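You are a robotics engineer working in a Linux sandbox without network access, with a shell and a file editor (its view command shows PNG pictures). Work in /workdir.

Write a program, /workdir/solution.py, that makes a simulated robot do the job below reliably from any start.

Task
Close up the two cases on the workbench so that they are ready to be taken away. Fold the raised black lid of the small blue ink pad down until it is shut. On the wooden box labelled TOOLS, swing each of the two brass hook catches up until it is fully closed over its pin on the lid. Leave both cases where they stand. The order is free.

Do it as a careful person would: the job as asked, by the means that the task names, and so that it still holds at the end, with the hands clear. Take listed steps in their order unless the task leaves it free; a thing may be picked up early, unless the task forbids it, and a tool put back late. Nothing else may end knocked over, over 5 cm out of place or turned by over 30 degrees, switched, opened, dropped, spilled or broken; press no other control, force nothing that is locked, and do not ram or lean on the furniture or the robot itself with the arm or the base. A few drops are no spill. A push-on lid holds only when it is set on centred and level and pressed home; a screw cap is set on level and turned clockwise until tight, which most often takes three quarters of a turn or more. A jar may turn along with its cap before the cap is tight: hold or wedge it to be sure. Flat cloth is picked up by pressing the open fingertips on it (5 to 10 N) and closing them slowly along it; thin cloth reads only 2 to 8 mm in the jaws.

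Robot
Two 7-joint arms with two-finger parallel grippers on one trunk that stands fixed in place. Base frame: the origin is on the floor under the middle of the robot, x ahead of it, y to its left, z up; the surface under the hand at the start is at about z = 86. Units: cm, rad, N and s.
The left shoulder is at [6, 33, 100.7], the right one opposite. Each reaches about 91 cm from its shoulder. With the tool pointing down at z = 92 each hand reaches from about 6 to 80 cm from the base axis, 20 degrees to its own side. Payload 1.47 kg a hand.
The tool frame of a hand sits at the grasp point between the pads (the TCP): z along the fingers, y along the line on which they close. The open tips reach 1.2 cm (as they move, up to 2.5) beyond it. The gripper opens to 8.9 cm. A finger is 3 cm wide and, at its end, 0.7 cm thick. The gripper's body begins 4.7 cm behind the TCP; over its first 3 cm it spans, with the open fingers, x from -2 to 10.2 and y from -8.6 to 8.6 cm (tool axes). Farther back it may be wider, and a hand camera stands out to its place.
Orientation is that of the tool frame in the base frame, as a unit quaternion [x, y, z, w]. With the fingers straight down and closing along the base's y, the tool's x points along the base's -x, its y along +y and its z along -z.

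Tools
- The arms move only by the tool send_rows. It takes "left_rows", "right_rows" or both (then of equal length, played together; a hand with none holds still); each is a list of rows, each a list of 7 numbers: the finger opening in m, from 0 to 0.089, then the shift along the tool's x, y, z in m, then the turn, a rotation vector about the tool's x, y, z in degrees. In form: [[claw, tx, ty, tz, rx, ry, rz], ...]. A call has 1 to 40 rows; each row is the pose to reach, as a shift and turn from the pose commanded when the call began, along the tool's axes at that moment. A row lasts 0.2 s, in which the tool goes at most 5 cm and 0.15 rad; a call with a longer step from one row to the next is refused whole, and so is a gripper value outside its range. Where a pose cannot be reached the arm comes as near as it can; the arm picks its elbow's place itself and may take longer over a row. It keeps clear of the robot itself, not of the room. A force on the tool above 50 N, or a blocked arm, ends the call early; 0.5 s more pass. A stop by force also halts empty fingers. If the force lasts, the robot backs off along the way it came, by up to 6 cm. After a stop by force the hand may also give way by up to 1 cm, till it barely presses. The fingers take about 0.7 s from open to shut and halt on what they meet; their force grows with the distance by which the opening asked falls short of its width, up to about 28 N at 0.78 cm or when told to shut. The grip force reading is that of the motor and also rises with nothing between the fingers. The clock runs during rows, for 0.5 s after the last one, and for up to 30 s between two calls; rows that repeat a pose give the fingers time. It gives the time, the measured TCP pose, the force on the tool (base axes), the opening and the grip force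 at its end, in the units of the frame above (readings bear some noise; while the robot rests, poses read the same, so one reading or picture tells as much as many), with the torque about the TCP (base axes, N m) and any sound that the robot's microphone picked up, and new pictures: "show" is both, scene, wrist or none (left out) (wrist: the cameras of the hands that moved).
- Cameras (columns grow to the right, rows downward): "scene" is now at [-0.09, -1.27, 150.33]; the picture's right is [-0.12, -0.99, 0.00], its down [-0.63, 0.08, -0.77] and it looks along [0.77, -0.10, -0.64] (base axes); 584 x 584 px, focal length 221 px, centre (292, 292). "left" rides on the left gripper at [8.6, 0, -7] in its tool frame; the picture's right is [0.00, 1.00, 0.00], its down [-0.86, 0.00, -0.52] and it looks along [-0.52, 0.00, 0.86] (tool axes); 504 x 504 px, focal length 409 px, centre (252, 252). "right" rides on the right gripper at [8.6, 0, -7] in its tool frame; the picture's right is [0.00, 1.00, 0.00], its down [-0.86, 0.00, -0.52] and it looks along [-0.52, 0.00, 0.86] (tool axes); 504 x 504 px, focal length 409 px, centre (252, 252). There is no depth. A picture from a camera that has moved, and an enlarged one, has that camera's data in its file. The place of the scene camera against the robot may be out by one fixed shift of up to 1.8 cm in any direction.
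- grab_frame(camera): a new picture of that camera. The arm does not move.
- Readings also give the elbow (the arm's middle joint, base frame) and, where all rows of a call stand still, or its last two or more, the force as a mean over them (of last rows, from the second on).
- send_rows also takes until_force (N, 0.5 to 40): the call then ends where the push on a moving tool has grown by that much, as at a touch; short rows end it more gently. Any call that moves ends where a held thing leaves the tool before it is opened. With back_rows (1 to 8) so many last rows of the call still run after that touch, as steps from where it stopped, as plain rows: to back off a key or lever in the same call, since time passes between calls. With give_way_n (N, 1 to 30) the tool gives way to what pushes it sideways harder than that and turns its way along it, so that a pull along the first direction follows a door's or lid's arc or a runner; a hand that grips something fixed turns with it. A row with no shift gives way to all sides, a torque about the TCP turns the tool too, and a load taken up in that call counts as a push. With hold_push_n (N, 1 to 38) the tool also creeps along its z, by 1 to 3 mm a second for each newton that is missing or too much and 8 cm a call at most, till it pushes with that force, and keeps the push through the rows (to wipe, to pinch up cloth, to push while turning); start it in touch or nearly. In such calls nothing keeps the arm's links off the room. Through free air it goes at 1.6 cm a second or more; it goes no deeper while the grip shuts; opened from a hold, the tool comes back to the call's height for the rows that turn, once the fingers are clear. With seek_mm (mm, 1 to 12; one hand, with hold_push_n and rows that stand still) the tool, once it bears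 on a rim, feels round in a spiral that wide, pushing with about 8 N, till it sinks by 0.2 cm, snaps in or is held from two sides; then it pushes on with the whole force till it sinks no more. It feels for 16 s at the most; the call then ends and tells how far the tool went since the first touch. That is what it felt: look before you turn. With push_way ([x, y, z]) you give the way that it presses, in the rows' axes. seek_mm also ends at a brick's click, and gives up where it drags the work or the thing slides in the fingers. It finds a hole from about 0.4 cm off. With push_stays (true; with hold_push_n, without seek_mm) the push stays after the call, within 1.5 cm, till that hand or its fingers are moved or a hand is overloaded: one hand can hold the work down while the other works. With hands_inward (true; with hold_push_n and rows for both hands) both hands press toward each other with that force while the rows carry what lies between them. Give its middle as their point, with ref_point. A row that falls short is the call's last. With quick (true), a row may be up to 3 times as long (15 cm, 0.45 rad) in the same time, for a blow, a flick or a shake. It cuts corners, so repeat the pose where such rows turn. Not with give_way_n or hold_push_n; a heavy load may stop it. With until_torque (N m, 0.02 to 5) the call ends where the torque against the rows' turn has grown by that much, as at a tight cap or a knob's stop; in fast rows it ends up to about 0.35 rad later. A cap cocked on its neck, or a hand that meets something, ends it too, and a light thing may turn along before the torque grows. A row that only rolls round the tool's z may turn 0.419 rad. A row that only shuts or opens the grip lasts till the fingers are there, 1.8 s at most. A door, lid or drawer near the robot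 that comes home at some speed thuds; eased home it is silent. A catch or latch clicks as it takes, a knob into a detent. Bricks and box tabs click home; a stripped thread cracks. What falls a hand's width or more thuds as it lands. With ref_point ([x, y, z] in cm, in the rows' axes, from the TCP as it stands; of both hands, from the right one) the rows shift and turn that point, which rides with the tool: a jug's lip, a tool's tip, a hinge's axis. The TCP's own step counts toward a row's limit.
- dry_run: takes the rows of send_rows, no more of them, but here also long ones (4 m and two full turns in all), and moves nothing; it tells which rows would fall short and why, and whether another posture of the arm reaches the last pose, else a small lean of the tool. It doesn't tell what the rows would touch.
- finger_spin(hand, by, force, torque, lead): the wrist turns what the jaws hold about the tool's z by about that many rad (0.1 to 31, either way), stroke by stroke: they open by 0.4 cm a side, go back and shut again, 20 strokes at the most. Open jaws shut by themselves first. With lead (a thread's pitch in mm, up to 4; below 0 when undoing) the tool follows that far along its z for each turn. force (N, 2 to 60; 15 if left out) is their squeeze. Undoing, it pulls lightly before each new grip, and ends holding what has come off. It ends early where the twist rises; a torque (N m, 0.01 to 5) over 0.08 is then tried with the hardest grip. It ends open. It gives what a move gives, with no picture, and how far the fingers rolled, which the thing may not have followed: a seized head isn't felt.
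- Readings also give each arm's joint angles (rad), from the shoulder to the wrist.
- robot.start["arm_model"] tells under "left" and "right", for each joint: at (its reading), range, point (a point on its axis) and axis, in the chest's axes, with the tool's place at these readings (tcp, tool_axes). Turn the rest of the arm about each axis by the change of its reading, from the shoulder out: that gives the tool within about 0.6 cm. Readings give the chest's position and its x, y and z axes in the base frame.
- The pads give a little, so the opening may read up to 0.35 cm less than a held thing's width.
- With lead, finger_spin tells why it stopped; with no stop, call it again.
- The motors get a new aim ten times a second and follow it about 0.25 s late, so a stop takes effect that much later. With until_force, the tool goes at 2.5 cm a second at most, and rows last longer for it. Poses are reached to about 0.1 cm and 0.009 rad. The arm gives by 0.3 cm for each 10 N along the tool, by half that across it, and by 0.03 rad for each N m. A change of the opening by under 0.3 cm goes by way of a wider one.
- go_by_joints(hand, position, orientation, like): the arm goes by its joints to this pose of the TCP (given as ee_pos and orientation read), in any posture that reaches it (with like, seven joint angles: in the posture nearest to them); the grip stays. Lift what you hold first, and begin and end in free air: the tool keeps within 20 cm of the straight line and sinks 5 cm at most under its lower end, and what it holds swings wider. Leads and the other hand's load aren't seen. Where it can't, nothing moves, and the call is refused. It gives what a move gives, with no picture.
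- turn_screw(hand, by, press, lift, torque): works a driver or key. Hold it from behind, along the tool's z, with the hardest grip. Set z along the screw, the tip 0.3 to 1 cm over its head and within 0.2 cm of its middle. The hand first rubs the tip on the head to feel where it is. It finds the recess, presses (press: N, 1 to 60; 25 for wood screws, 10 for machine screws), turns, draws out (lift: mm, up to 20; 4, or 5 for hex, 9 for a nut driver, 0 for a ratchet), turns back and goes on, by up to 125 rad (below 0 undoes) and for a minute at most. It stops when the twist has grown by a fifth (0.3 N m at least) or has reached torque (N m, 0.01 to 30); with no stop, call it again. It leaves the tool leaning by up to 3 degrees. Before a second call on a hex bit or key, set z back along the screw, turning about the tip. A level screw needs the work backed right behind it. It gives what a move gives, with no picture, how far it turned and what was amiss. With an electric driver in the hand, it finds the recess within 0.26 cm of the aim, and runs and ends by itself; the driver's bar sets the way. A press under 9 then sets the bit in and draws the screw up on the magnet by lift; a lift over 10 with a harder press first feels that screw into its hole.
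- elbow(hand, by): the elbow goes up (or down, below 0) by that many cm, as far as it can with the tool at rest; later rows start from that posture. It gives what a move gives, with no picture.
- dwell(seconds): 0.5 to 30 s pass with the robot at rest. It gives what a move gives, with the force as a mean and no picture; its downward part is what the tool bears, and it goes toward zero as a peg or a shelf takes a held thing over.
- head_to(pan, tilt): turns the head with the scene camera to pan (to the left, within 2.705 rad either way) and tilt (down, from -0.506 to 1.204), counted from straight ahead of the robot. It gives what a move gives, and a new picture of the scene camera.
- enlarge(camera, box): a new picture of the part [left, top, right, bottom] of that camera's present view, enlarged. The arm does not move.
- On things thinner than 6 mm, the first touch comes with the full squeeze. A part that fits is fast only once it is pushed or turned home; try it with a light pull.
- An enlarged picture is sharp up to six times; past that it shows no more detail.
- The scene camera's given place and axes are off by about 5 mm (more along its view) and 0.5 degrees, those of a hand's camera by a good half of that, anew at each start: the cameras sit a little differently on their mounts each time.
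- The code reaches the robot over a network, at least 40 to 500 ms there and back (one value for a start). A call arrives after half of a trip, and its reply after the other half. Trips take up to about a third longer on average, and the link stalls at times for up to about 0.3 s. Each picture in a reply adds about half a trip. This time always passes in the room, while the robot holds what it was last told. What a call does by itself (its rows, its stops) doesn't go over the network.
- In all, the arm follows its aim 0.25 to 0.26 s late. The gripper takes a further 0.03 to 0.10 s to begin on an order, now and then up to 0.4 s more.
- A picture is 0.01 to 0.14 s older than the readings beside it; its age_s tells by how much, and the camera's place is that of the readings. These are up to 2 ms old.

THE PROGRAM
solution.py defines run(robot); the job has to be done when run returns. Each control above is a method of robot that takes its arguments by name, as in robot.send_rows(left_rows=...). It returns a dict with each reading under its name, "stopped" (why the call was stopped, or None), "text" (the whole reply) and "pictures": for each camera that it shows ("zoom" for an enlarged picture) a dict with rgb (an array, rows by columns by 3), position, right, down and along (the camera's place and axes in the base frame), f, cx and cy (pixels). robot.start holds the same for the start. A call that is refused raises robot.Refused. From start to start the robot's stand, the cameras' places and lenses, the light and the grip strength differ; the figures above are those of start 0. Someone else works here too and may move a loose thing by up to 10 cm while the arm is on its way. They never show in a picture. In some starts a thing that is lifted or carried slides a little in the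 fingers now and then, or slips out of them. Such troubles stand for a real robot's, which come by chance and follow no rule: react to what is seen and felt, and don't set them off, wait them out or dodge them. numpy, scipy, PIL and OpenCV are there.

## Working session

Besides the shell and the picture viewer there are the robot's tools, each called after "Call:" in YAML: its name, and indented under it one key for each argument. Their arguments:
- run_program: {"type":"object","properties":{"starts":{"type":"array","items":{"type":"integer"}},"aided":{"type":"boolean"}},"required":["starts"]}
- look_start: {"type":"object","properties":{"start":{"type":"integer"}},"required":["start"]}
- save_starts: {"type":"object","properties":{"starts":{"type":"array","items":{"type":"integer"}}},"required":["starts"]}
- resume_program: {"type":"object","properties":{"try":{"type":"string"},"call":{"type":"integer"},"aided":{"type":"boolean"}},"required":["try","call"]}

Start 0 reads:
time_s: 0.0
left_ee_pos: [37.52, 11.19, 116.64]
left_orientation: [0.0, 1.0, 0.0, 0.0]
left_ft_force: [-1.0, 0.1, 0.1]
left_ft_torque: [-0.03, -0.02, 0.01]
left_finger_gap: 8.87
left_grip_force: 0.0
left_joint angles: [0.826, -0.271, -0.176, 1.742, -0.047, 1.667, -2.491]
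left_elbow: [4.71, 35.69, 130.36]
right_ee_pos: [33.11, -20.87, 117.58]
right_orientation: [0.0, 1.0, 0.0, 0.0]
right_ft_force: [0.2, -0.3, 1.1]
right_ft_torque: [-0.01, -0.01, -0.02]
right_finger_gap: 8.89
right_grip_force: 0.0
right_joint angles: [1.203, -0.632, -0.457, 1.911, -0.271, 1.803, -2.381]
right_elbow: [3.49, -46.27, 126.99]
chest position: [-0.01, 0.0, 100.71]
chest axes: [[1.0, -0.0002, 0.0], [0.0002, 1.0, 0.0], [0.0, 0.0, 1.0]]
head pan, tilt: [-0.124, 0.689]
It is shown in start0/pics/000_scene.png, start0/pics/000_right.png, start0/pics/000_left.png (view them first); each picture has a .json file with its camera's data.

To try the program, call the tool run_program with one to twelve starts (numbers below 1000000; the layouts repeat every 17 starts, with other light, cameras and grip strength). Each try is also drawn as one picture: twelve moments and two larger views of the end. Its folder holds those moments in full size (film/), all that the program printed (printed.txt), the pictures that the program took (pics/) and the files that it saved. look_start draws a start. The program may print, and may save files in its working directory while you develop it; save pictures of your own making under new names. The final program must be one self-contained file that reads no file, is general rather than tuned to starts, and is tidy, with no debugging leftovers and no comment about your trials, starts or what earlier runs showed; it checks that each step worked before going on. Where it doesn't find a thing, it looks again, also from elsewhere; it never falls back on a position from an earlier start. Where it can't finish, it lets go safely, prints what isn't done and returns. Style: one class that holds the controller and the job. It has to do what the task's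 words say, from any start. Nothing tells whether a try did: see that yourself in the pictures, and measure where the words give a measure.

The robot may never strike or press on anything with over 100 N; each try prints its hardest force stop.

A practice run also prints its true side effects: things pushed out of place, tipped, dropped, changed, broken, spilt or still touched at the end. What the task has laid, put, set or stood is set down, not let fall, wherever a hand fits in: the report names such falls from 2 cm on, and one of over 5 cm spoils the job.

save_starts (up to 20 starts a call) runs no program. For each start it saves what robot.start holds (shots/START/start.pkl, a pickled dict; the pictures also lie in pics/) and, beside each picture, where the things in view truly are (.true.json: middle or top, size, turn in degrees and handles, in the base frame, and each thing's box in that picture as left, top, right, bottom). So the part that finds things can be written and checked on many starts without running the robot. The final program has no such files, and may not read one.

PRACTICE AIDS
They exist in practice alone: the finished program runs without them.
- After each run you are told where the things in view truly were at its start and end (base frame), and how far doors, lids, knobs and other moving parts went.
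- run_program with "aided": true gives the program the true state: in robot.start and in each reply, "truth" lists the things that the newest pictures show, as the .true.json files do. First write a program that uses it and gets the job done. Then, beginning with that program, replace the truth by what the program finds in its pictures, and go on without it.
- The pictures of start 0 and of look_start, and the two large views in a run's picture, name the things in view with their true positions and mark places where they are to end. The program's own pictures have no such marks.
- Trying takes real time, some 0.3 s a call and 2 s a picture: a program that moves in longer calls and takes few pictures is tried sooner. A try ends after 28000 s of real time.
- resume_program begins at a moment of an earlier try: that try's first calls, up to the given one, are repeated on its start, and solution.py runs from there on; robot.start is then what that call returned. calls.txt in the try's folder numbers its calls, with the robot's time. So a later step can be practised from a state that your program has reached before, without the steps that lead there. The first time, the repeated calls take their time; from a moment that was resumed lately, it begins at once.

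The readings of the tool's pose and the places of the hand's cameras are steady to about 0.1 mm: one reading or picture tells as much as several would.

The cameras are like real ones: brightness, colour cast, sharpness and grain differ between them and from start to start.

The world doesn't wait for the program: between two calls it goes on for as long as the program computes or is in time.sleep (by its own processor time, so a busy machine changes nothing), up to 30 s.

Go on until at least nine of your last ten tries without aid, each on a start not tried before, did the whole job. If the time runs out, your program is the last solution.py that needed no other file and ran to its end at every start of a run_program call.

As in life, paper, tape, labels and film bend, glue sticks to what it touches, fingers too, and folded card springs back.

```bash
cd /workdir; ls -laR . | head -50; cat start0/pics/*.json; nproc; python3 -V
```

```text
.:
total 16
drwxr-xr-x  4 agent agent 4096 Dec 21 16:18 .
drwxr-xr-x 22 root  root  4096 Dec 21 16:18 ..
drwxr-xr-x  2 agent agent 4096 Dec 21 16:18 pics
drwxr-xr-x  3 agent agent 4096 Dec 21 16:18 start0

./pics:
total 8
drwxr-xr-x 2 agent agent 4096 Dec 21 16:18 .
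drwxr-xr-x 4 agent agent 4096 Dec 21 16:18 ..

./start0:
total 12
drwxr-xr-x 3 agent agent 4096 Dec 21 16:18 .
drwxr-xr-x 4 agent agent 4096 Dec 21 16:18 ..
drwxr-xr-x 2 agent agent 4096 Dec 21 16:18 pics

./start0/pics:
total 1084
drwxr-xr-x 2 agent agent   4096 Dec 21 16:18 .
drwxr-xr-x 3 agent agent   4096 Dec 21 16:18 ..
-rw-r--r-- 1 agent agent    194 Jan  1  1970 000_left.json
-rw-r--r-- 1 agent agent 328438 Jan  1  1970 000_left.png
-rw-r--r-- 1 agent agent    193 Jan  1  1970 000_right.json
-rw-r--r-- 1 agent agent 291825 Jan  1  1970 000_right.png
-rw-r--r-- 1 agent agent    197 Jan  1  1970 000_scene.json
-rw-r--r-- 1 agent agent 460387 Jan  1  1970 000_scene.png
{"position": [28.79, 11.19, 123.61], "right": [0.0011, 1.0, 0.0003], "down": [0.8568, -0.0012, 0.5158], "along": [0.5158, -0.0003, -0.8568], "f": 409.3, "cx": 252.0, "cy": 252.0, "age_s": 0.034}{"position": [24.44, -20.91, 124.55], "right": [0.0012, 1.0, 0.001], "down": [0.8566, -0.0015, 0.5159], "along": [0.5159, 0.0002, -0.8566], "f": 409.3, "cx": 252.0, "cy": 252.0, "age_s": 0.046}{"position": [-0.09, -1.27, 150.33], "right": [-0.1242, -0.9923, 0.0], "down": [-0.6315, 0.0791, -0.7713], "along": [0.7653, -0.0958, -0.6365], "f": 221.3, "cx": 292.0, "cy": 292.0, "age_s": 0.033}2
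Python 3.13.15
```

View /workdir/start0/pics/000_scene.png

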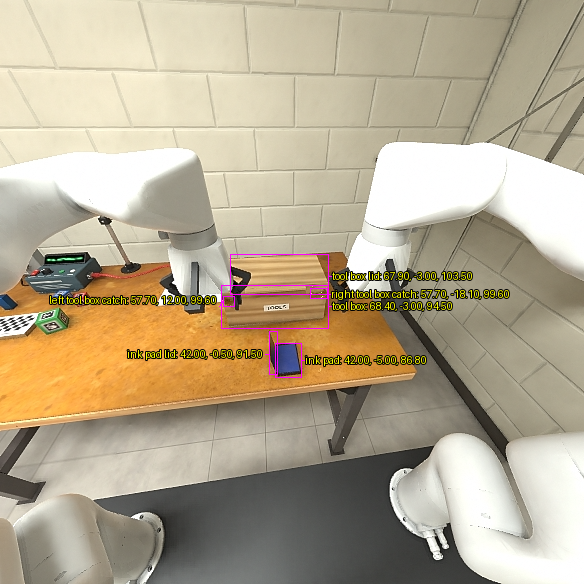

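View /workdir/start0/pics/000_right.png

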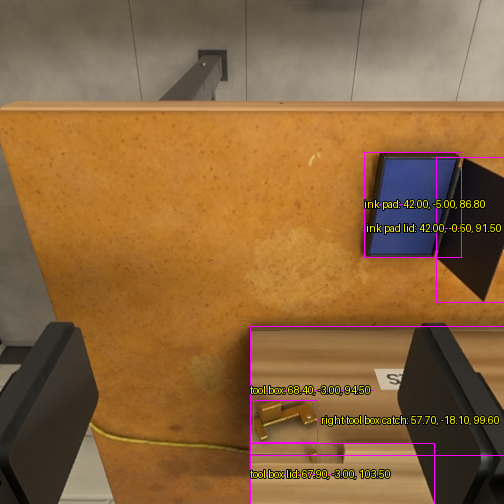

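View /workdir/start0/pics/000_left.png

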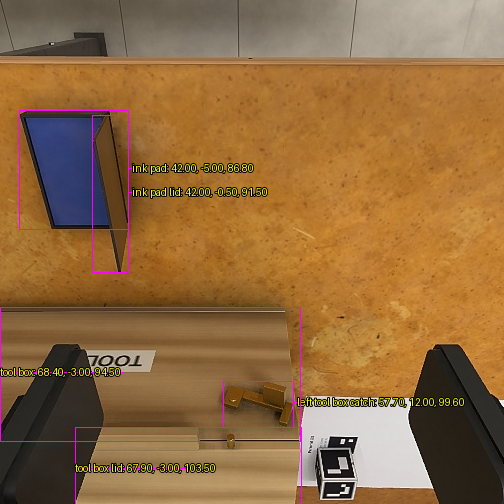

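Call:
save_starts:
  starts: [0,1,2,3,4,5,6,7,8,9,10,11,12,13,14,15,16]

```text
shots/0: start.pkl, pics/000_scene.true.json, pics/000_right.true.json, pics/000_left.true.json
shots/1: start.pkl, pics/000_scene.true.json, pics/000_right.true.json, pics/000_left.true.json
shots/2: start.pkl, pics/000_scene.true.json, pics/000_right.true.json, pics/000_left.true.json
shots/3: start.pkl, pics/000_scene.true.json, pics/000_right.true.json, pics/000_left.true.json
shots/4: start.pkl, pics/000_scene.true.json, pics/000_right.true.json, pics/000_left.true.json
shots/5: start.pkl, pics/000_scene.true.json, pics/000_right.true.json, pics/000_left.true.json
shots/6: start.pkl, pics/000_scene.true.json, pics/000_right.true.json, pics/000_left.true.json
shots/7: start.pkl, pics/000_scene.true.json, pics/000_right.true.json, pics/000_left.true.json
shots/8: start.pkl, pics/000_scene.true.json, pics/000_right.true.json, pics/000_left.true.json
shots/9: start.pkl, pics/000_scene.true.json, pics/000_right.true.json, pics/000_left.true.json
shots/10: start.pkl, pics/000_scene.true.json, pics/000_right.true.json, pics/000_left.true.json
shots/11: start.pkl, pics/000_scene.true.json, pics/000_right.true.json, pics/000_left.true.json
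shots/12: start.pkl, pics/000_scene.true.json, pics/000_right.true.json, pics/000_left.true.json
shots/13: start.pkl, pics/000_scene.true.json, pics/000_right.true.json, pics/000_left.true.json
shots/14: start.pkl, pics/000_scene.true.json, pics/000_right.true.json, pics/000_left.true.json
shots/15: start.pkl, pics/000_scene.true.json, pics/000_right.true.json, pics/000_left.true.json
shots/16: start.pkl, pics/000_scene.true.json, pics/000_right.true.json, pics/000_left.true.json
```

```bash
cd /workdir; ls shots/0 shots/0/pics; cat shots/0/pics/000_scene.true.json; echo; python3 -c "
import pickle
d=pickle.load(open('shots/0/start.pkl','rb'))
for k,v in d.items():
    if k=='pictures':
        for c,p in v.items(): print(c,{a:(b.shape if a=='rgb' else b) for a,b in p.items()})
    else: print(k,repr(v))
"
```

```text
shots/0:
pics
start.pkl

shots/0/pics:
000_left.json
000_left.png
000_left.true.json
000_right.json
000_right.png
000_right.true.json
000_scene.json
000_scene.png
000_scene.true.json
{"time_s": 0.0, "things": [{"name": "ink pad lid", "centre": [42.0, -0.5, 91.5], "handles": [[42.0, 0.1, 94.9]], "moves": "turns", "axis": [-1.0, 0.0, 0.0], "pivot": [42.0, -1.3, 87.6], "now": 100.2, "shut_open": [0.0, 150.0], "box": [269, 331, 277, 374]}, {"name": "left tool box catch", "centre": [57.7, 12.0, 99.6], "handles": [[56.8, 13.1, 99.7]], "moves": "turns", "axis": [-1.0, 0.0, 0.0], "pivot": [58.4, 9.5, 99.4], "now": 70.0, "shut_open": [0.0, 70.0], "box": [223, 296, 234, 306]}, {"name": "right tool box catch", "centre": [57.7, -18.1, 99.6], "handles": [[56.8, -19.1, 99.7]], "moves": "turns", "axis": [1.0, 0.0, 0.0], "pivot": [58.4, -15.5, 99.4], "now": 70.0, "shut_open": [0.0, 70.0], "box": [310, 288, 327, 298]}, {"name": "ink pad", "centre": [42.0, -5.0, 86.8], "size":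 [11.0, 7.2, 1.6], "yaw": 0.0, "tilt": 0, "foot_top_z": [86.0, 87.6], "box": [275, 343, 301, 377]}, {"name": "tool box lid", "centre": [67.9, -3.0, 103.5], "handles": [[57.4, -3.0, 103.5]], "moves": "turns", "axis": [0.0, 1.0, 0.0], "pivot": [78.6, -3.0, 103.0], "now": -0.0, "shut_open": [0.0, 105.0], "box": [230, 254, 328, 294]}, {"name": "tool box", "centre": [68.4, -3.0, 94.5], "size": [36.0, 20.0, 17.0], "yaw": -90.0, "tilt": 0, "foot_top_z": [86.0, 103.0], "box": [221, 285, 328, 328]}]}
stopped None
text 'time_s: 0.0\nleft_ee_pos: [37.52, 11.19, 116.64]\nleft_orientation: [0.0, 1.0, 0.0, 0.0]\nleft_ft_force: [-1.0, 0.1, 0.1]\nleft_ft_torque: [-0.03, -0.02, 0.01]\nleft_finger_gap: 8.87\nleft_grip_force: 0.0\nleft_joint angles: [0.826, -0.271, -0.176, 1.742, -0.047, 1.667, -2.491]\nleft_elbow: [4.71, 35.69, 130.36]\nright_ee_pos: [33.11, -20.87, 117.58]\nright_orientation: [0.0, 1.0, 0.0, 0.0]\nright_ft_force: [0.2, -0.3, 1.1]\nright_ft_torque: [-0.01, -0.01, -0.02]\nright_finger_gap: 8.89\nright_grip_force: 0.0\nright_joint angles: [1.203, -0.632, -0.457, 1.911, -0.271, 1.803, -2.381]\nright_elbow: [3.49, -46.27, 126.99]\nchest position: [-0.01, 0.0, 100.71]\nchest axes: [[1.0, -0.0002, 0.0], [0.0002, 1.0, 0.0], [0.0, 0.0, 1.0]]\nhead pan, tilt: [-0.124, 0.689]'
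time_s 0.0
left_ee_pos [37.52, 11.19, 116.64]
left_orientation [0.0, 1.0, 0.0, 0.0]
left_ft_force [-1.0, 0.1, 0.1]
left_ft_torque [-0.03, -0.02, 0.01]
left_finger_gap 8.87
left_grip_force 0.0
left_joint angles [0.826, -0.271, -0.176, 1.742, -0.047, 1.667, -2.491]
left_elbow [4.71, 35.69, 130.36]
right_ee_pos [33.11, -20.87, 117.58]
right_orientation [0.0, 1.0, 0.0, 0.0]
right_ft_force [0.2, -0.3, 1.1]
right_ft_torque [-0.01, -0.01, -0.02]
right_finger_gap 8.89
right_grip_force 0.0
right_joint angles [1.203, -0.632, -0.457, 1.911, -0.271, 1.803, -2.381]
right_elbow [3.49, -46.27, 126.99]
chest position [-0.01, 0.0, 100.71]
chest axes [[1.0, -0.0002, 0.0], [0.0002, 1.0, 0.0], [0.0, 0.0, 1.0]]
head pan, tilt [-0.124, 0.689]
scene {'position': array([-9.0000e-02, -1.2700e+00,  1.5033e+02]), 'right': array([-0.1242, -0.9923,  0.    ]), 'down': array([-0.6315,  0.0791, -0.7713]), 'along': array([ 0.7653, -0.0958, -0.6365]), 'f': 221.3, 'cx': 292.0, 'cy': 292.0, 'age_s': 0.033, 'rgb': (584, 584, 3)}
right {'position': array([ 24.44, -20.91, 124.55]), 'right': array([0.0012, 1.    , 0.001 ]), 'down': array([ 0.8566, -0.0015,  0.5159]), 'along': array([ 5.159e-01,  2.000e-04, -8.566e-01]), 'f': 409.3, 'cx': 252.0, 'cy': 252.0, 'age_s': 0.046, 'rgb': (504, 504, 3)}
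left {'position': array([ 28.79,  11.19, 123.61]), 'right': array([1.1e-03, 1.0e+00, 3.0e-04]), 'down': array([ 0.8568, -0.0012,  0.5158]), 'along': array([ 5.158e-01, -3.000e-04, -8.568e-01]), 'f': 409.3, 'cx': 252.0, 'cy': 252.0, 'age_s': 0.034, 'rgb': (504, 504, 3)}
arm_model {'left': {'at': [0.82519, -0.27088, -0.17575, 1.74097, -0.04695, 1.66714, -2.49076], 'range': [[-3.05433, 3.05433], [-2.02458, 2.05949], [-3.05433, 3.05433], [-0.05236, 3.15905], [-3.05433, 3.05433], [-1.65806, 3.10669], [-3.05433, 3.05433]], 'point': [[6.0, 33.0, 0.0], [6.0, 33.0, 0.0], [0.68, 38.76, 28.23], [4.74, 35.72, 29.61], [31.48, 15.8, 40.62], [31.48, 15.8, 40.62], [37.52, 11.2, 30.92]], 'axis': [[0.0, 0.0, -1.0], [0.7347, 0.6784, 0.0], [0.1815, -0.1966, -0.9635], [0.609, 0.7918, -0.0468], [-0.7917, 0.6032, -0.0964], [0.6061, 0.7954, -0.0001], [-0.0001, 0.0002, 1.0]], 'slides': [False, False, False, False, False, False, False], 'tcp': [37.53, 11.19, 15.94], 'tool_axes': [[-1.0, 0.0002, -0.0001], [0.0002, 1.0, -0.0002], [0.0001, -0.0002, -1.0]]}, 'right': {'at': [1.20306, -0.63233, -0.45693, 1.91166, -0.27105, 1.80293, -2.37976], 'range': [[-3.05433, 3.05433], [-2.02458, 2.05949], [-3.05433, 3.05433], [-0.05236, 3.15905], [-3.05433, 3.05433], [-1.65806, 3.10669], [-3.05433, 3.05433]], 'point': [[6.0, -33.0, 0.0], [6.0, -33.0, 0.0], [-0.23, -49.16, 23.64], [3.3, -46.44, 26.42], [27.61, -26.13, 41.57], [27.61, -26.13, 41.57], [33.11, -20.89, 31.87]], 'axis': [[0.0, 0.0, 1.0], [-0.9331, 0.3596, 0.0], [-0.2125, -0.5515, 0.8067], [-0.7095, 0.6547, 0.2607], [0.7043, 0.6715, 0.2302], [-0.6901, 0.7237, 0.0001], [0.0, 0.0002, -1.0]], 'slides': [False, False, False, False, False, False, False], 'tcp': [33.11, -20.88, 16.89], 'tool_axes': [[-1.0, 0.0002, 0.0], [0.0002, 1.0, 0.0002], [0.0, 0.0002, -1.0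]]}}
```

```bash
cd /workdir; python3 -c "
import json,pickle
for s in range(17):
    d=pickle.load(open(f'shots/{s}/start.pkl','rb'))
    print(s,d['left_ee_pos'],d['right_ee_pos'],d['left_orientation'],d['right_orientation'],d.get('head pan, tilt'), d['pictures']['scene']['position'],d['pictures']['scene']['f'],d['pictures']['left']['f'],d.get('chest position'))
    t=json.load(open(f'shots/{s}/pics/000_scene.true.json'))
    for x in (t if isinstance(t,list) else t.get('things',t)): print('   ',x)
"
python3 -c "
from PIL import Image
for k,rng in enumerate([range(0,9),range(9,17)]):
    im=Image.new('RGB',(584*3,584*3))
    for i,s in enumerate(rng):
        im.paste(Image.open(f'shots/{s}/pics/000_scene.png'),((i%3)*584,(i//3)*584))
    im.save(f'pics/sheet{k}.png')
"
```

```text
0 [37.52, 11.19, 116.64] [33.11, -20.87, 117.58] [0.0, 1.0, 0.0, 0.0] [0.0, 1.0, 0.0, 0.0] [-0.124, 0.689] [-9.0000e-02 -1.2700e+00  1.5033e+02] 221.3 409.3 [-0.01, 0.0, 100.71]
    {'name': 'ink pad lid', 'centre': [42.0, -0.5, 91.5], 'handles': [[42.0, 0.1, 94.9]], 'moves': 'turns', 'axis': [-1.0, 0.0, 0.0], 'pivot': [42.0, -1.3, 87.6], 'now': 100.2, 'shut_open': [0.0, 150.0], 'box': [269, 331, 277, 374]}
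    {'name': 'left tool box catch', 'centre': [57.7, 12.0, 99.6], 'handles': [[56.8, 13.1, 99.7]], 'moves': 'turns', 'axis': [-1.0, 0.0, 0.0], 'pivot': [58.4, 9.5, 99.4], 'now': 70.0, 'shut_open': [0.0, 70.0], 'box': [223, 296, 234, 306]}
    {'name': 'right tool box catch', 'centre': [57.7, -18.1, 99.6], 'handles': [[56.8, -19.1, 99.7]], 'moves': 'turns', 'axis': [1.0, 0.0, 0.0], 'pivot': [58.4, -15.5, 99.4], 'now': 70.0, 'shut_open': [0.0, 70.0], 'box': [310, 288, 327, 298]}
    {'name': 'ink pad', 'centre': [42.0, -5.0, 86.8], 'size': [11.0, 7.2, 1.6], 'yaw': 0.0, 'tilt': 0, 'foot_top_z': [86.0, 87.6], 'box': [275, 343, 301, 377]}
    {'name': 'tool box lid', 'centre': [67.9, -3.0, 103.5], 'handles': [[57.4, -3.0, 103.5]], 'moves': 'turns', 'axis': [0.0, 1.0, 0.0], 'pivot': [78.6, -3.0, 103.0], 'now': -0.0, 'shut_open': [0.0, 105.0], 'box': [230, 254, 328, 294]}
    {'name': 'tool box', 'centre': [68.4, -3.0, 94.5], 'size': [36.0, 20.0, 17.0], 'yaw': -90.0, 'tilt': 0, 'foot_top_z': [86.0, 103.0], 'box': [221, 285, 328, 328]}
1 [34.18, 19.07, 123.48] [38.16, -8.77, 117.01] [0.0, 1.0, 0.0, 0.0] [0.0, 1.0, 0.0, 0.0] [0.016, 0.979] [-1.9000e+00  1.3000e-01  1.4763e+02] 267.0 409.3 [-0.01, 0.01, 100.72]
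    {'name': 'ink pad lid', 'centre': [42.0, 9.5, 91.5], 'handles': [[42.0, 10.1, 94.9]], 'moves': 'turns', 'axis': [-1.0, 0.0, 0.0], 'pivot': [42.0, 8.7, 87.6], 'now': 100.2, 'shut_open': [0.0, 150.0], 'box': [249, 246, 262, 298]}
    {'name': 'left tool box catch', 'centre': [57.7, 22.0, 99.6], 'handles': [[56.8, 23.1, 99.7]], 'moves': 'turns', 'axis': [-1.0, 0.0, 0.0], 'pivot': [58.4, 19.5, 99.4], 'now': 70.0, 'shut_open': [0.0, 70.0], 'box': [201, 198, 224, 212]}
    {'name': 'right tool box catch', 'centre': [57.7, -8.1, 99.6], 'handles': [[56.8, -9.1, 99.7]], 'moves': 'turns', 'axis': [1.0, 0.0, 0.0], 'pivot': [58.4, -5.5, 99.4], 'now': 70.0, 'shut_open': [0.0, 70.0], 'box': [311, 199, 334, 213]}
    {'name': 'ink pad', 'centre': [42.0, 5.0, 86.8], 'size': [11.0, 7.2, 1.6], 'yaw': 0.0, 'tilt': 0, 'foot_top_z': [86.0, 87.6], 'box': [259, 265, 288, 302]}
    {'name': 'tool box lid', 'centre': [67.9, 7.0, 103.5], 'handles': [[57.4, 7.0, 103.5]], 'moves': 'turns', 'axis': [0.0, 1.0, 0.0], 'pivot': [78.6, 7.0, 103.0], 'now': -0.0, 'shut_open': [0.0, 105.0], 'box': [196, 149, 337, 199]}
    {'name': 'tool box', 'centre': [68.4, 7.0, 94.5], 'size': [36.0, 20.0, 17.0], 'yaw': -90.0, 'tilt': 0, 'foot_top_z': [86.0, 103.0], 'box': [197, 193, 336, 242]}
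2 [33.89, 19.65, 117.32] [36.47, -14.28, 120.97] [0.0, 1.0, 0.0, 0.0] [0.0, 1.0, 0.0, 0.0] [-0.096, 0.899] [ -1.34  -0.86 148.33] 234.5 409.3 [-0.01, 0.01, 100.7]
    {'name': 'ink pad lid', 'centre': [42.0, 4.5, 91.5], 'handles': [[42.0, 5.1, 94.9]], 'moves': 'turns', 'axis': [-1.0, 0.0, 0.0], 'pivot': [42.0, 3.7, 87.6], 'now': 100.2, 'shut_open': [0.0, 150.0], 'box': [255, 273, 264, 316]}
    {'name': 'left tool box catch', 'centre': [57.7, 17.0, 99.6], 'handles': [[56.8, 18.1, 99.7]], 'moves': 'turns', 'axis': [-1.0, 0.0, 0.0], 'pivot': [58.4, 14.5, 99.4], 'now': 70.0, 'shut_open': [0.0, 70.0], 'box': [207, 236, 227, 247]}
    {'name': 'right tool box catch', 'centre': [57.7, -13.1, 99.6], 'handles': [[56.8, -14.1, 99.7]], 'moves': 'turns', 'axis': [1.0, 0.0, 0.0], 'pivot': [58.4, -10.5, 99.4], 'now': 70.0, 'shut_open': [0.0, 70.0], 'box': [300, 229, 319, 241]}
    {'name': 'ink pad', 'centre': [42.0, 0.0, 86.8], 'size': [11.0, 7.2, 1.6], 'yaw': 0.0, 'tilt': 0, 'foot_top_z': [86.0, 87.6], 'box': [263, 287, 288, 319]}
    {'name': 'tool box lid', 'centre': [67.9, 2.0, 103.5], 'handles': [[57.4, 2.0, 103.5]], 'moves': 'turns', 'axis': [0.0, 1.0, 0.0], 'pivot': [78.6, 2.0, 103.0], 'now': -0.0, 'shut_open': [0.0, 105.0], 'box': [202, 190, 321, 234]}
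3 [37.38, 11.66, 121.51] [35.36, -16.78, 119.68] [0.0, 1.0, 0.0, 0.0] [0.0, 1.0, 0.0, 0.0] [-0.204, 1.004] [ -2.26  -1.64 147.44] 241.9 409.3 [-0.01, -0.01, 100.69]
    {'name': 'ink pad lid', 'centre': [42.0, -0.5, 91.5], 'handles': [[42.0, 0.2, 94.9]], 'moves': 'turns', 'axis': [-1.0, 0.0, 0.0], 'pivot': [42.0, -1.3, 87.6], 'now': 100.2, 'shut_open': [0.0, 150.0], 'box': [250, 244, 264, 289]}
    {'name': 'left tool box catch', 'centre': [57.7, 12.1, 99.6], 'handles': [[56.8, 13.1, 99.7]], 'moves': 'turns', 'axis': [-1.0, 0.0, 0.0], 'pivot': [58.4, 9.5, 99.4], 'now': 70.0, 'shut_open': [0.0, 70.0], 'box': [193, 206, 215, 219]}
    {'name': 'right tool box catch', 'centre': [57.7, -18.1, 99.6], 'handles': [[56.8, -19.1, 99.7]], 'moves': 'turns', 'axis': [1.0, 0.0, 0.0], 'pivot': [58.4, -15.5, 99.4], 'now': 70.0, 'shut_open': [0.0, 70.0], 'box': [294, 192, 314, 205]}
    {'name': 'ink pad', 'centre': [42.0, -5.0, 86.8], 'size': [11.0, 7.2, 1.6], 'yaw': 0.0, 'tilt': 0, 'foot_top_z': [86.0, 87.6], 'box': [259, 257, 288, 292]}
    {'name': 'tool box lid', 'centre': [67.9, -3.0, 103.5], 'handles': [[57.4, -3.0, 103.5]], 'moves': 'turns', 'axis': [0.0, 1.0, 0.0], 'pivot': [78.6, -3.0, 103.0], 'now': -0.0, 'shut_open': [0.0, 105.0], 'box': [187, 150, 316, 203]}
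    {'name': 'tool box', 'centre': [68.4, -3.0, 94.5], 'size': [36.0, 20.0, 17.0], 'yaw': -90.0, 'tilt': 0, 'foot_top_z': [86.0, 103.0], 'box': [189, 187, 316, 246]}
4 [35.65, 16.19, 121.76] [36.59, -13.9, 116.19] [0.0, 1.0, 0.0, 0.0] [0.0, 1.0, 0.0, 0.0] [0.009, 0.976] [-1.8700e+00  7.0000e-02  1.4766e+02] 273.6 409.3 [0.01, 0.0, 100.7]
    {'name': 'ink pad lid', 'centre': [42.0, 9.5, 91.5], 'handles': [[42.0, 10.1, 94.9]], 'moves': 'turns', 'axis': [-1.0, 0.0, 0.0], 'pivot': [42.0, 8.7, 87.6], 'now': 100.2, 'shut_open': [0.0, 150.0], 'box': [248, 247, 262, 299]}
    {'name': 'left tool box catch', 'centre': [57.7, 22.0, 99.6], 'handles': [[56.8, 23.1, 99.7]], 'moves': 'turns', 'axis': [-1.0, 0.0, 0.0], 'pivot': [58.4, 19.5, 99.4], 'now': 70.0, 'shut_open': [0.0, 70.0], 'box': [200, 197, 223, 212]}
    {'name': 'right tool box catch', 'centre': [57.7, -8.1, 99.6], 'handles': [[56.8, -9.1, 99.7]], 'moves': 'turns', 'axis': [1.0, 0.0, 0.0], 'pivot': [58.4, -5.5, 99.4], 'now': 70.0, 'shut_open': [0.0, 70.0], 'box': [312, 200, 335, 214]}
    {'name': 'ink pad', 'centre': [42.0, 5.0, 86.8], 'size': [11.0, 7.2, 1.6], 'yaw': 0.0, 'tilt': 0, 'foot_top_z': [86.0, 87.6], 'box': [259, 266, 288, 303]}
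    {'name': 'tool box lid', 'centre': [67.9, 7.0, 103.5], 'handles': [[57.4, 7.0, 103.5]], 'moves': 'turns', 'axis': [0.0, 1.0, 0.0], 'pivot': [78.6, 7.0, 103.0], 'now': -0.0, 'shut_open': [0.0, 105.0], 'box': [195, 148, 338, 199]}
    {'name': 'tool box', 'centre': [68.4, 7.0, 94.5], 'size': [36.0, 20.0, 17.0], 'yaw': -90.0, 'tilt': 0, 'foot_top_z': [86.0, 103.0], 'box': [196, 193, 338, 243]}
5 [36.17, 15.0, 118.75] [35.79, -15.87, 118.68] [0.0, 1.0, 0.0, 0.0] [0.0, 1.0, 0.0, 0.0] [0.15, 0.761] [ -0.5    1.47 149.62] 243.6 409.3 [0.01, -0.01, 100.69]
    {'name': 'ink pad lid', 'centre': [42.0, 4.5, 91.5], 'handles': [[42.0, 5.1, 94.9]], 'moves': 'turns', 'axis': [-1.0, 0.0, 0.0], 'pivot': [42.0, 3.7, 87.6], 'now': 100.2, 'shut_open': [0.0, 150.0], 'box': [299, 310, 308, 357]}
    {'name': 'left tool box catch', 'centre': [57.7, 17.0, 99.6], 'handles': [[56.8, 18.1, 99.7]], 'moves': 'turns', 'axis': [-1.0, 0.0, 0.0], 'pivot': [58.4, 14.5, 99.4], 'now': 70.0, 'shut_open': [0.0, 70.0], 'box': [263, 266, 282, 277]}
    {'name': 'right tool box catch', 'centre': [57.7, -13.1, 99.6], 'handles': [[56.8, -14.1, 99.7]], 'moves': 'turns', 'axis': [1.0, 0.0, 0.0], 'pivot': [58.4, -10.5, 99.4], 'now': 70.0, 'shut_open': [0.0, 70.0], 'box': [357, 275, 378, 287]}
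    {'name': 'ink pad', 'centre': [42.0, 0.0, 86.8], 'size': [11.0, 7.2, 1.6], 'yaw': 0.0, 'tilt': 0, 'foot_top_z': [86.0, 87.6], 'box': [305, 327, 332, 364]}
    {'name': 'tool box lid', 'centre': [67.9, 2.0, 103.5], 'handles': [[57.4, 2.0, 103.5]], 'moves': 'turns', 'axis': [0.0, 1.0, 0.0], 'pivot': [78.6, 2.0, 103.0], 'now': -0.0, 'shut_open': [0.0, 105.0], 'box': [261, 228, 382, 273]}
    {'name': 'tool box', 'centre': [68.4, 2.0, 94.5], 'size': [36.0, 20.0, 17.0], 'yaw': -90.0, 'tilt': 0, 'foot_top_z': [86.0, 103.0], 'box': [261, 262, 381, 311]}
6 [35.92, 15.62, 119.16] [34.3, -18.89, 121.42] [0.0, 1.0, 0.0, 0.0] [0.0, 1.0, 0.0, 0.0] [-0.243, 0.927] [ -1.76  -2.1  148.08] 219.0 409.3 [0.0, 0.0, 100.71]
    {'name': 'ink pad lid', 'centre': [42.0, -0.5, 91.5], 'handles': [[42.0, 0.1, 94.9]], 'moves': 'turns', 'axis': [-1.0, 0.0, 0.0], 'pivot': [42.0, -1.3, 87.6], 'now': 100.2, 'shut_open': [0.0, 150.0], 'box': [243, 271, 256, 311]}
    {'name': 'left tool box catch', 'centre': [57.7, 12.0, 99.6], 'handles': [[56.8, 13.1, 99.7]], 'moves': 'turns', 'axis': [-1.0, 0.0, 0.0], 'pivot': [58.4, 9.5, 99.4], 'now': 70.0, 'shut_open': [0.0, 70.0], 'box': [191, 239, 211, 250]}
    {'name': 'right tool box catch', 'centre': [57.7, -18.1, 99.6], 'handles': [[56.8, -19.1, 99.7]], 'moves': 'turns', 'axis': [1.0, 0.0, 0.0], 'pivot': [58.4, -15.5, 99.4], 'now': 70.0, 'shut_open': [0.0, 70.0], 'box': [282, 223, 299, 235]}
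    {'name': 'ink pad', 'centre': [42.0, -5.0, 86.8], 'size': [11.0, 7.2, 1.6], 'yaw': 0.0, 'tilt': 0, 'foot_top_z': [86.0, 87.6], 'box': [252, 281, 279, 314]}
    {'name': 'tool box lid', 'centre': [67.9, -3.0, 103.5], 'handles': [[57.4, -3.0, 103.5]], 'moves': 'turns', 'axis': [0.0, 1.0, 0.0], 'pivot': [78.6, -3.0, 103.0], 'now': -0.0, 'shut_open': [0.0, 105.0], 'box': [185, 187, 299, 236]}
7 [34.4, 18.69, 124.16] [31.16, -7.41, 125.5] [0.0, 1.0, 0.0, 0.0] [0.0, 1.0, 0.0, 0.0] [0.279, 0.677] [ -0.34   2.82 150.45] 245.9 409.3 [0.02, -0.01, 100.71]
    {'name': 'ink pad lid', 'centre': [42.0, 9.5, 91.5], 'handles': [[42.0, 10.1, 94.9]], 'moves': 'turns', 'axis': [-1.0, 0.0, 0.0], 'pivot': [42.0, 8.7, 87.6], 'now': 100.2, 'shut_open': [0.0, 150.0], 'box': [305, 333, 317, 379]}
    {'name': 'left tool box catch', 'centre': [57.7, 22.0, 99.6], 'handles': [[56.8, 23.1, 99.7]], 'moves': 'turns', 'axis': [-1.0, 0.0, 0.0], 'pivot': [58.4, 19.5, 99.4], 'now': 70.0, 'shut_open': [0.0, 70.0], 'box': [278, 285, 296, 297]}
    {'name': 'right tool box catch', 'centre': [57.7, -8.1, 99.6], 'handles': [[56.8, -9.1, 99.7]], 'moves': 'turns', 'axis': [1.0, 0.0, 0.0], 'pivot': [58.4, -5.5, 99.4], 'now': 70.0, 'shut_open': [0.0, 70.0], 'box': [371, 304, 392, 315]}
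    {'name': 'ink pad', 'centre': [42.0, 5.0, 86.8], 'size': [11.0, 7.2, 1.6], 'yaw': 0.0, 'tilt': 0, 'foot_top_z': [86.0, 87.6], 'box': [310, 350, 341, 390]}
    {'name': 'tool box lid', 'centre': [67.9, 7.0, 103.5], 'handles': [[57.4, 7.0, 103.5]], 'moves': 'turns', 'axis': [0.0, 1.0, 0.0], 'pivot': [78.6, 7.0, 103.0], 'now': -0.0, 'shut_open': [0.0, 105.0], 'box': [277, 249, 396, 301]}
8 [35.09, 17.41, 124.16] [30.08, -11.01, 125.6] [0.0, 1.0, 0.0, 0.0] [0.0, 1.0, 0.0, 0.0] [0.155, 0.826] [ -0.91   1.46 149.01] 300.6 409.3 [-0.0, 0.01, 100.72]
    {'name': 'ink pad lid', 'centre': [42.0, 4.5, 91.5], 'handles': [[42.0, 5.1, 94.9]], 'moves': 'turns', 'axis': [-1.0, 0.0, 0.0], 'pivot': [42.0, 3.7, 87.6], 'now': 100.2, 'shut_open': [0.0, 150.0], 'box': [297, 291, 309, 348]}
    {'name': 'left tool box catch', 'centre': [57.7, 17.0, 99.6], 'handles': [[56.8, 18.1, 99.7]], 'moves': 'turns', 'axis': [-1.0, 0.0, 0.0], 'pivot': [58.4, 14.5, 99.4], 'now': 70.0, 'shut_open': [0.0, 70.0], 'box': [252, 235, 276, 250]}
    {'name': 'right tool box catch', 'centre': [57.7, -13.1, 99.6], 'handles': [[56.8, -14.1, 99.7]], 'moves': 'turns', 'axis': [1.0, 0.0, 0.0], 'pivot': [58.4, -10.5, 99.4], 'now': 70.0, 'shut_open': [0.0, 70.0], 'box': [369, 248, 395, 262]}
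    {'name': 'tool box lid', 'centre': [67.9, 2.0, 103.5], 'handles': [[57.4, 2.0, 103.5]], 'moves': 'turns', 'axis': [0.0, 1.0, 0.0], 'pivot': [78.6, 2.0, 103.0], 'now': -0.0, 'shut_open': [0.0, 105.0], 'box': [250, 187, 400, 245]}
    {'name': 'ink pad', 'centre': [42.0, 0.0, 86.8], 'size': [11.0, 7.2, 1.6], 'yaw': 0.0, 'tilt': 0, 'foot_top_z': [86.0, 87.6], 'box': [304, 311, 337, 355]}
9 [32.43, 21.95, 120.41] [36.81, -13.38, 116.16] [0.0, 1.0, 0.0, 0.0] [0.0, 1.0, 0.0, 0.0] [-0.035, 0.754] [ -0.37  -0.34 149.69] 218.3 409.3 [0.0, -0.01, 100.69]
    {'name': 'ink pad lid', 'centre': [42.0, 9.5, 91.5], 'handles': [[42.0, 10.2, 94.9]], 'moves': 'turns', 'axis': [-1.0, 0.0, 0.0], 'pivot': [42.0, 8.7, 87.6], 'now': 100.2, 'shut_open': [0.0, 150.0], 'box': [248, 311, 259, 353]}
    {'name': 'left tool box catch', 'centre': [57.7, 22.1, 99.6], 'handles': [[56.8, 23.1, 99.7]], 'moves': 'turns', 'axis': [-1.0, 0.0, 0.0], 'pivot': [58.4, 19.5, 99.4], 'now': 70.0, 'shut_open': [0.0, 70.0], 'box': [210, 275, 228, 285]}
    {'name': 'right tool box catch', 'centre': [57.7, -8.1, 99.6], 'handles': [[56.8, -9.1, 99.7]], 'moves': 'turns', 'axis': [1.0, 0.0, 0.0], 'pivot': [58.4, -5.5, 99.4], 'now': 70.0, 'shut_open': [0.0, 70.0], 'box': [295, 273, 313, 283]}
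    {'name': 'ink pad', 'centre': [42.0, 5.0, 86.8], 'size': [11.0, 7.2, 1.6], 'yaw': 0.0, 'tilt': 0, 'foot_top_z': [86.0, 87.6], 'box': [256, 325, 280, 356]}
    {'name': 'tool box lid', 'centre': [67.9, 7.0, 103.5], 'handles': [[57.4, 7.0, 103.5]], 'moves': 'turns', 'axis': [0.0, 1.0, 0.0], 'pivot': [78.6, 7.0, 103.0], 'now': -0.0, 'shut_open': [0.0, 105.0], 'box': [206, 238, 313, 275]}
    {'name': 'tool box', 'centre': [68.4, 7.0, 94.5], 'size': [36.0, 20.0, 17.0], 'yaw': -90.0, 'tilt': 0, 'foot_top_z': [86.0, 103.0], 'box': [207, 269, 314, 307]}
10 [36.47, 14.28, 124.17] [35.42, -16.71, 124.75] [0.0, 1.0, 0.0, 0.0] [0.0, 1.0, 0.0, 0.0] [0.033, 0.883] [ -1.19   0.3  148.48] 281.2 409.3 [-0.03, 0.01, 100.69]
    {'name': 'ink pad lid', 'centre': [42.0, 4.5, 91.5], 'handles': [[42.0, 5.2, 94.9]], 'moves': 'turns', 'axis': [-1.0, 0.0, 0.0], 'pivot': [42.0, 3.7, 87.6], 'now': 100.2, 'shut_open': [0.0, 150.0], 'box': [276, 275, 286, 327]}
    {'name': 'left tool box catch', 'centre': [57.7, 17.1, 99.6], 'handles': [[56.8, 18.1, 99.7]], 'moves': 'turns', 'axis': [-1.0, 0.0, 0.0], 'pivot': [58.4, 14.5, 99.4], 'now': 70.0, 'shut_open': [0.0, 70.0], 'box': [226, 226, 249, 240]}
    {'name': 'right tool box catch', 'centre': [57.7, -13.1, 99.6], 'handles': [[56.8, -14.1, 99.7]], 'moves': 'turns', 'axis': [1.0, 0.0, 0.0], 'pivot': [58.4, -10.5, 99.4], 'now': 70.0, 'shut_open': [0.0, 70.0], 'box': [336, 228, 359, 242]}
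    {'name': 'tool box lid', 'centre': [67.9, 2.0, 103.5], 'handles': [[57.4, 2.0, 103.5]], 'moves': 'turns', 'axis': [0.0, 1.0, 0.0], 'pivot': [78.6, 2.0, 103.0], 'now': -0.0, 'shut_open': [0.0, 105.0], 'box': [223, 180, 363, 228]}
    {'name': 'ink pad', 'centre': [42.0, 0.0, 86.8], 'size': [11.0, 7.2, 1.6], 'yaw': 0.0, 'tilt': 0, 'foot_top_z': [86.0, 87.6], 'box': [284, 294, 313, 331]}
11 [31.99, 22.59, 120.52] [30.07, -11.03, 126.52] [0.0, 1.0, 0.0, 0.0] [0.0, 1.0, 0.0, 0.0] [0.024, 0.815] [ -0.73   0.23 149.1 ] 284.1 409.3 [-0.01, -0.01, 100.7]
    {'name': 'ink pad lid', 'centre': [42.0, 9.5, 91.5], 'handles': [[42.0, 10.1, 94.9]], 'moves': 'turns', 'axis': [-1.0, 0.0, 0.0], 'pivot': [42.0, 8.7, 87.6], 'now': 100.2, 'shut_open': [0.0, 150.0], 'box': [248, 300, 263, 353]}
    {'name': 'left tool box catch', 'centre': [57.7, 22.0, 99.6], 'handles': [[56.8, 23.1, 99.7]], 'moves': 'turns', 'axis': [-1.0, 0.0, 0.0], 'pivot': [58.4, 19.5, 99.4], 'now': 70.0, 'shut_open': [0.0, 70.0], 'box': [202, 252, 225, 265]}
    {'name': 'right tool box catch', 'centre': [57.7, -8.1, 99.6], 'handles': [[56.8, -9.1, 99.7]], 'moves': 'turns', 'axis': [1.0, 0.0, 0.0], 'pivot': [58.4, -5.5, 99.4], 'now': 70.0, 'shut_open': [0.0, 70.0], 'box': [312, 253, 335, 266]}
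    {'name': 'ink pad', 'centre': [42.0, 5.0, 86.8], 'size': [11.0, 7.2, 1.6], 'yaw': 0.0, 'tilt': 0, 'foot_top_z': [86.0, 87.6], 'box': [259, 318, 289, 357]}
    {'name': 'tool box lid', 'centre': [67.9, 7.0, 103.5], 'handles': [[57.4, 7.0, 103.5]], 'moves': 'turns', 'axis': [0.0, 1.0, 0.0], 'pivot': [78.6, 7.0, 103.0], 'now': -0.0, 'shut_open': [0.0, 105.0], 'box': [198, 205, 338, 253]}
12 [34.72, 18.09, 122.92] [36.52, -14.12, 122.55] [0.0, 1.0, 0.0, 0.0] [0.0, 1.0, 0.0, 0.0] [0.082, 0.785] [ -0.57   0.79 149.37] 264.6 409.3 [-0.0, -0.01, 100.69]
    {'name': 'ink pad lid', 'centre': [42.0, 4.5, 91.5], 'handles': [[42.0, 5.1, 94.9]], 'moves': 'turns', 'axis': [-1.0, 0.0, 0.0], 'pivot': [42.0, 3.7, 87.6], 'now': 100.2, 'shut_open': [0.0, 150.0], 'box': [286, 302, 296, 352]}
    {'name': 'left tool box catch', 'centre': [57.7, 17.0, 99.6], 'handles': [[56.8, 18.1, 99.7]], 'moves': 'turns', 'axis': [-1.0, 0.0, 0.0], 'pivot': [58.4, 14.5, 99.4], 'now': 70.0, 'shut_open': [0.0, 70.0], 'box': [243, 255, 264, 268]}
    {'name': 'right tool box catch', 'centre': [57.7, -13.1, 99.6], 'handles': [[56.8, -14.1, 99.7]], 'moves': 'turns', 'axis': [1.0, 0.0, 0.0], 'pivot': [58.4, -10.5, 99.4], 'now': 70.0, 'shut_open': [0.0, 70.0], 'box': [346, 261, 368, 274]}
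    {'name': 'ink pad', 'centre': [42.0, 0.0, 86.8], 'size': [11.0, 7.2, 1.6], 'yaw': 0.0, 'tilt': 0, 'foot_top_z': [86.0, 87.6], 'box': [293, 320, 321, 358]}
    {'name': 'tool box lid', 'centre': [67.9, 2.0, 103.5], 'handles': [[57.4, 2.0, 103.5]], 'moves': 'turns', 'axis': [0.0, 1.0, 0.0], 'pivot': [78.6, 2.0, 103.0], 'now': -0.0, 'shut_open': [0.0, 105.0], 'box': [241, 213, 371, 260]}
13 [35.44, 16.71, 126.55] [37.73, -10.46, 120.53] [0.0, 1.0, 0.0, 0.0] [0.0, 1.0, -0.001, 0.001] [0.216, 0.838] [ -1.09   2.01 148.89] 302.4 409.3 [0.0, 0.0, 100.7]
    {'name': 'ink pad lid', 'centre': [42.0, 9.5, 91.5], 'handles': [[42.0, 10.1, 94.9]], 'moves': 'turns', 'axis': [-1.0, 0.0, 0.0], 'pivot': [42.0, 8.7, 87.6], 'now': 100.2, 'shut_open': [0.0, 150.0], 'box': [296, 283, 310, 340]}
    {'name': 'left tool box catch', 'centre': [57.7, 22.0, 99.6], 'handles': [[56.8, 23.1, 99.7]], 'moves': 'turns', 'axis': [-1.0, 0.0, 0.0], 'pivot': [58.4, 19.5, 99.4], 'now': 70.0, 'shut_open': [0.0, 70.0], 'box': [258, 226, 281, 242]}
    {'name': 'right tool box catch', 'centre': [57.7, -8.1, 99.6], 'handles': [[56.8, -9.1, 99.7]], 'moves': 'turns', 'axis': [1.0, 0.0, 0.0], 'pivot': [58.4, -5.5, 99.4], 'now': 70.0, 'shut_open': [0.0, 70.0], 'box': [375, 244, 401, 258]}
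    {'name': 'ink pad', 'centre': [42.0, 5.0, 86.8], 'size': [11.0, 7.2, 1.6], 'yaw': 0.0, 'tilt': 0, 'foot_top_z': [86.0, 87.6], 'box': [303, 305, 339, 350]}
    {'name': 'tool box lid', 'centre': [67.9, 7.0, 103.5], 'handles': [[57.4, 7.0, 103.5]], 'moves': 'turns', 'axis': [0.0, 1.0, 0.0], 'pivot': [78.6, 7.0, 103.0], 'now': -0.0, 'shut_open': [0.0, 105.0], 'box': [256, 179, 404, 241]}
14 [36.52, 14.21, 120.43] [36.86, -13.2, 122.03] [0.0, 1.0, 0.0, 0.0] [0.0, 1.0, 0.0, 0.0] [0.052, 0.941] [ -1.62   0.45 147.96] 237.6 409.3 [-0.01, -0.01, 100.7]
    {'name': 'ink pad lid', 'centre': [42.0, 4.5, 91.5], 'handles': [[42.0, 5.1, 94.9]], 'moves': 'turns', 'axis': [-1.0, 0.0, 0.0], 'pivot': [42.0, 3.7, 87.6], 'now': 100.2, 'shut_open': [0.0, 150.0], 'box': [282, 261, 290, 305]}
    {'name': 'left tool box catch', 'centre': [57.7, 17.0, 99.6], 'handles': [[56.8, 18.1, 99.7]], 'moves': 'turns', 'axis': [-1.0, 0.0, 0.0], 'pivot': [58.4, 14.5, 99.4], 'now': 70.0, 'shut_open': [0.0, 70.0], 'box': [240, 218, 260, 230]}
    {'name': 'right tool box catch', 'centre': [57.7, -13.1, 99.6], 'handles': [[56.8, -14.1, 99.7]], 'moves': 'turns', 'axis': [1.0, 0.0, 0.0], 'pivot': [58.4, -10.5, 99.4], 'now': 70.0, 'shut_open': [0.0, 70.0], 'box': [335, 221, 355, 233]}
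    {'name': 'ink pad', 'centre': [42.0, 0.0, 86.8], 'size': [11.0, 7.2, 1.6], 'yaw': 0.0, 'tilt': 0, 'foot_top_z': [86.0, 87.6], 'box': [289, 277, 313, 309]}
    {'name': 'tool box lid', 'centre': [67.9, 2.0, 103.5], 'handles': [[57.4, 2.0, 103.5]], 'moves': 'turns', 'axis': [0.0, 1.0, 0.0], 'pivot': [78.6, 2.0, 103.0], 'now': -0.0, 'shut_open': [0.0, 105.0], 'box': [238, 177, 358, 221]}
    {'name': 'tool box', 'centre': [68.4, 2.0, 94.5], 'size': [36.0, 20.0, 17.0], 'yaw': -90.0, 'tilt': 0, 'foot_top_z': [86.0, 103.0], 'box': [238, 214, 358, 258]}
15 [34.14, 19.16, 126.48] [37.53, -11.13, 118.24] [0.0, 1.0, 0.0, 0.0] [0.0, 1.0, 0.0, 0.0] [0.044, 0.885] [ -1.21   0.4  148.44] 275.1 409.3 [-0.01, -0.01, 100.69]
    {'name': 'ink pad lid', 'centre': [42.0, 4.5, 91.5], 'handles': [[42.0, 5.1, 94.9]], 'moves': 'turns', 'axis': [-1.0, 0.0, 0.0], 'pivot': [42.0, 3.7, 87.6], 'now': 100.2, 'shut_open': [0.0, 150.0], 'box': [281, 276, 291, 327]}
    {'name': 'left tool box catch', 'centre': [57.7, 17.0, 99.6], 'handles': [[56.8, 18.1, 99.7]], 'moves': 'turns', 'axis': [-1.0, 0.0, 0.0], 'pivot': [58.4, 14.5, 99.4], 'now': 70.0, 'shut_open': [0.0, 70.0], 'box': [233, 228, 255, 241]}
    {'name': 'right tool box catch', 'centre': [57.7, -13.1, 99.6], 'handles': [[56.8, -14.1, 99.7]], 'moves': 'turns', 'axis': [1.0, 0.0, 0.0], 'pivot': [58.4, -10.5, 99.4], 'now': 70.0, 'shut_open': [0.0, 70.0], 'box': [341, 231, 364, 244]}
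    {'name': 'ink pad', 'centre': [42.0, 0.0, 86.8], 'size': [11.0, 7.2, 1.6], 'yaw': 0.0, 'tilt': 0, 'foot_top_z': [86.0, 87.6], 'box': [289, 294, 317, 331]}
    {'name': 'tool box lid', 'centre': [67.9, 2.0, 103.5], 'handles': [[57.4, 2.0, 103.5]], 'moves': 'turns', 'axis': [0.0, 1.0, 0.0], 'pivot': [78.6, 2.0, 103.0], 'now': -0.0, 'shut_open': [0.0, 105.0], 'box': [230, 182, 367, 230]}
    {'name': 'tool box', 'centre': [68.4, 2.0, 94.5], 'size': [36.0, 20.0, 17.0], 'yaw': -90.0, 'tilt': 0, 'foot_top_z': [86.0, 103.0], 'box': [231, 224, 367, 272]}
16 [34.06, 19.34, 121.11] [35.51, -16.51, 121.17] [0.0, 1.0, 0.0, 0.0] [0.0, 1.0, 0.0, 0.0] [0.129, 0.782] [ -0.6    1.24 149.41] 220.5 409.3 [0.0, -0.0, 100.72]
    {'name': 'ink pad lid', 'centre': [42.0, 4.5, 91.5], 'handles': [[42.0, 5.2, 94.9]], 'moves': 'turns', 'axis': [-1.0, 0.0, 0.0], 'pivot': [42.0, 3.7, 87.6], 'now': 100.2, 'shut_open': [0.0, 150.0], 'box': [291, 304, 299, 346]}
    {'name': 'left tool box catch', 'centre': [57.7, 17.1, 99.6], 'handles': [[56.8, 18.1, 99.7]], 'moves': 'turns', 'axis': [-1.0, 0.0, 0.0], 'pivot': [58.4, 14.5, 99.4], 'now': 70.0, 'shut_open': [0.0, 70.0], 'box': [258, 264, 275, 275]}
    {'name': 'right tool box catch', 'centre': [57.7, -13.1, 99.6], 'handles': [[56.8, -14.1, 99.7]], 'moves': 'turns', 'axis': [1.0, 0.0, 0.0], 'pivot': [58.4, -10.5, 99.4], 'now': 70.0, 'shut_open': [0.0, 70.0], 'box': [343, 273, 361, 283]}
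    {'name': 'ink pad', 'centre': [42.0, 0.0, 86.8], 'size': [11.0, 7.2, 1.6], 'yaw': 0.0, 'tilt': 0, 'foot_top_z': [86.0, 87.6], 'box': [296, 320, 320, 352]}
    {'name': 'tool box lid', 'centre': [67.9, 2.0, 103.5], 'handles': [[57.4, 2.0, 103.5]], 'moves': 'turns', 'axis': [0.0, 1.0, 0.0], 'pivot': [78.6, 2.0, 103.0], 'now': -0.0, 'shut_open': [0.0, 105.0], 'box': [257, 230, 365, 271]}
```

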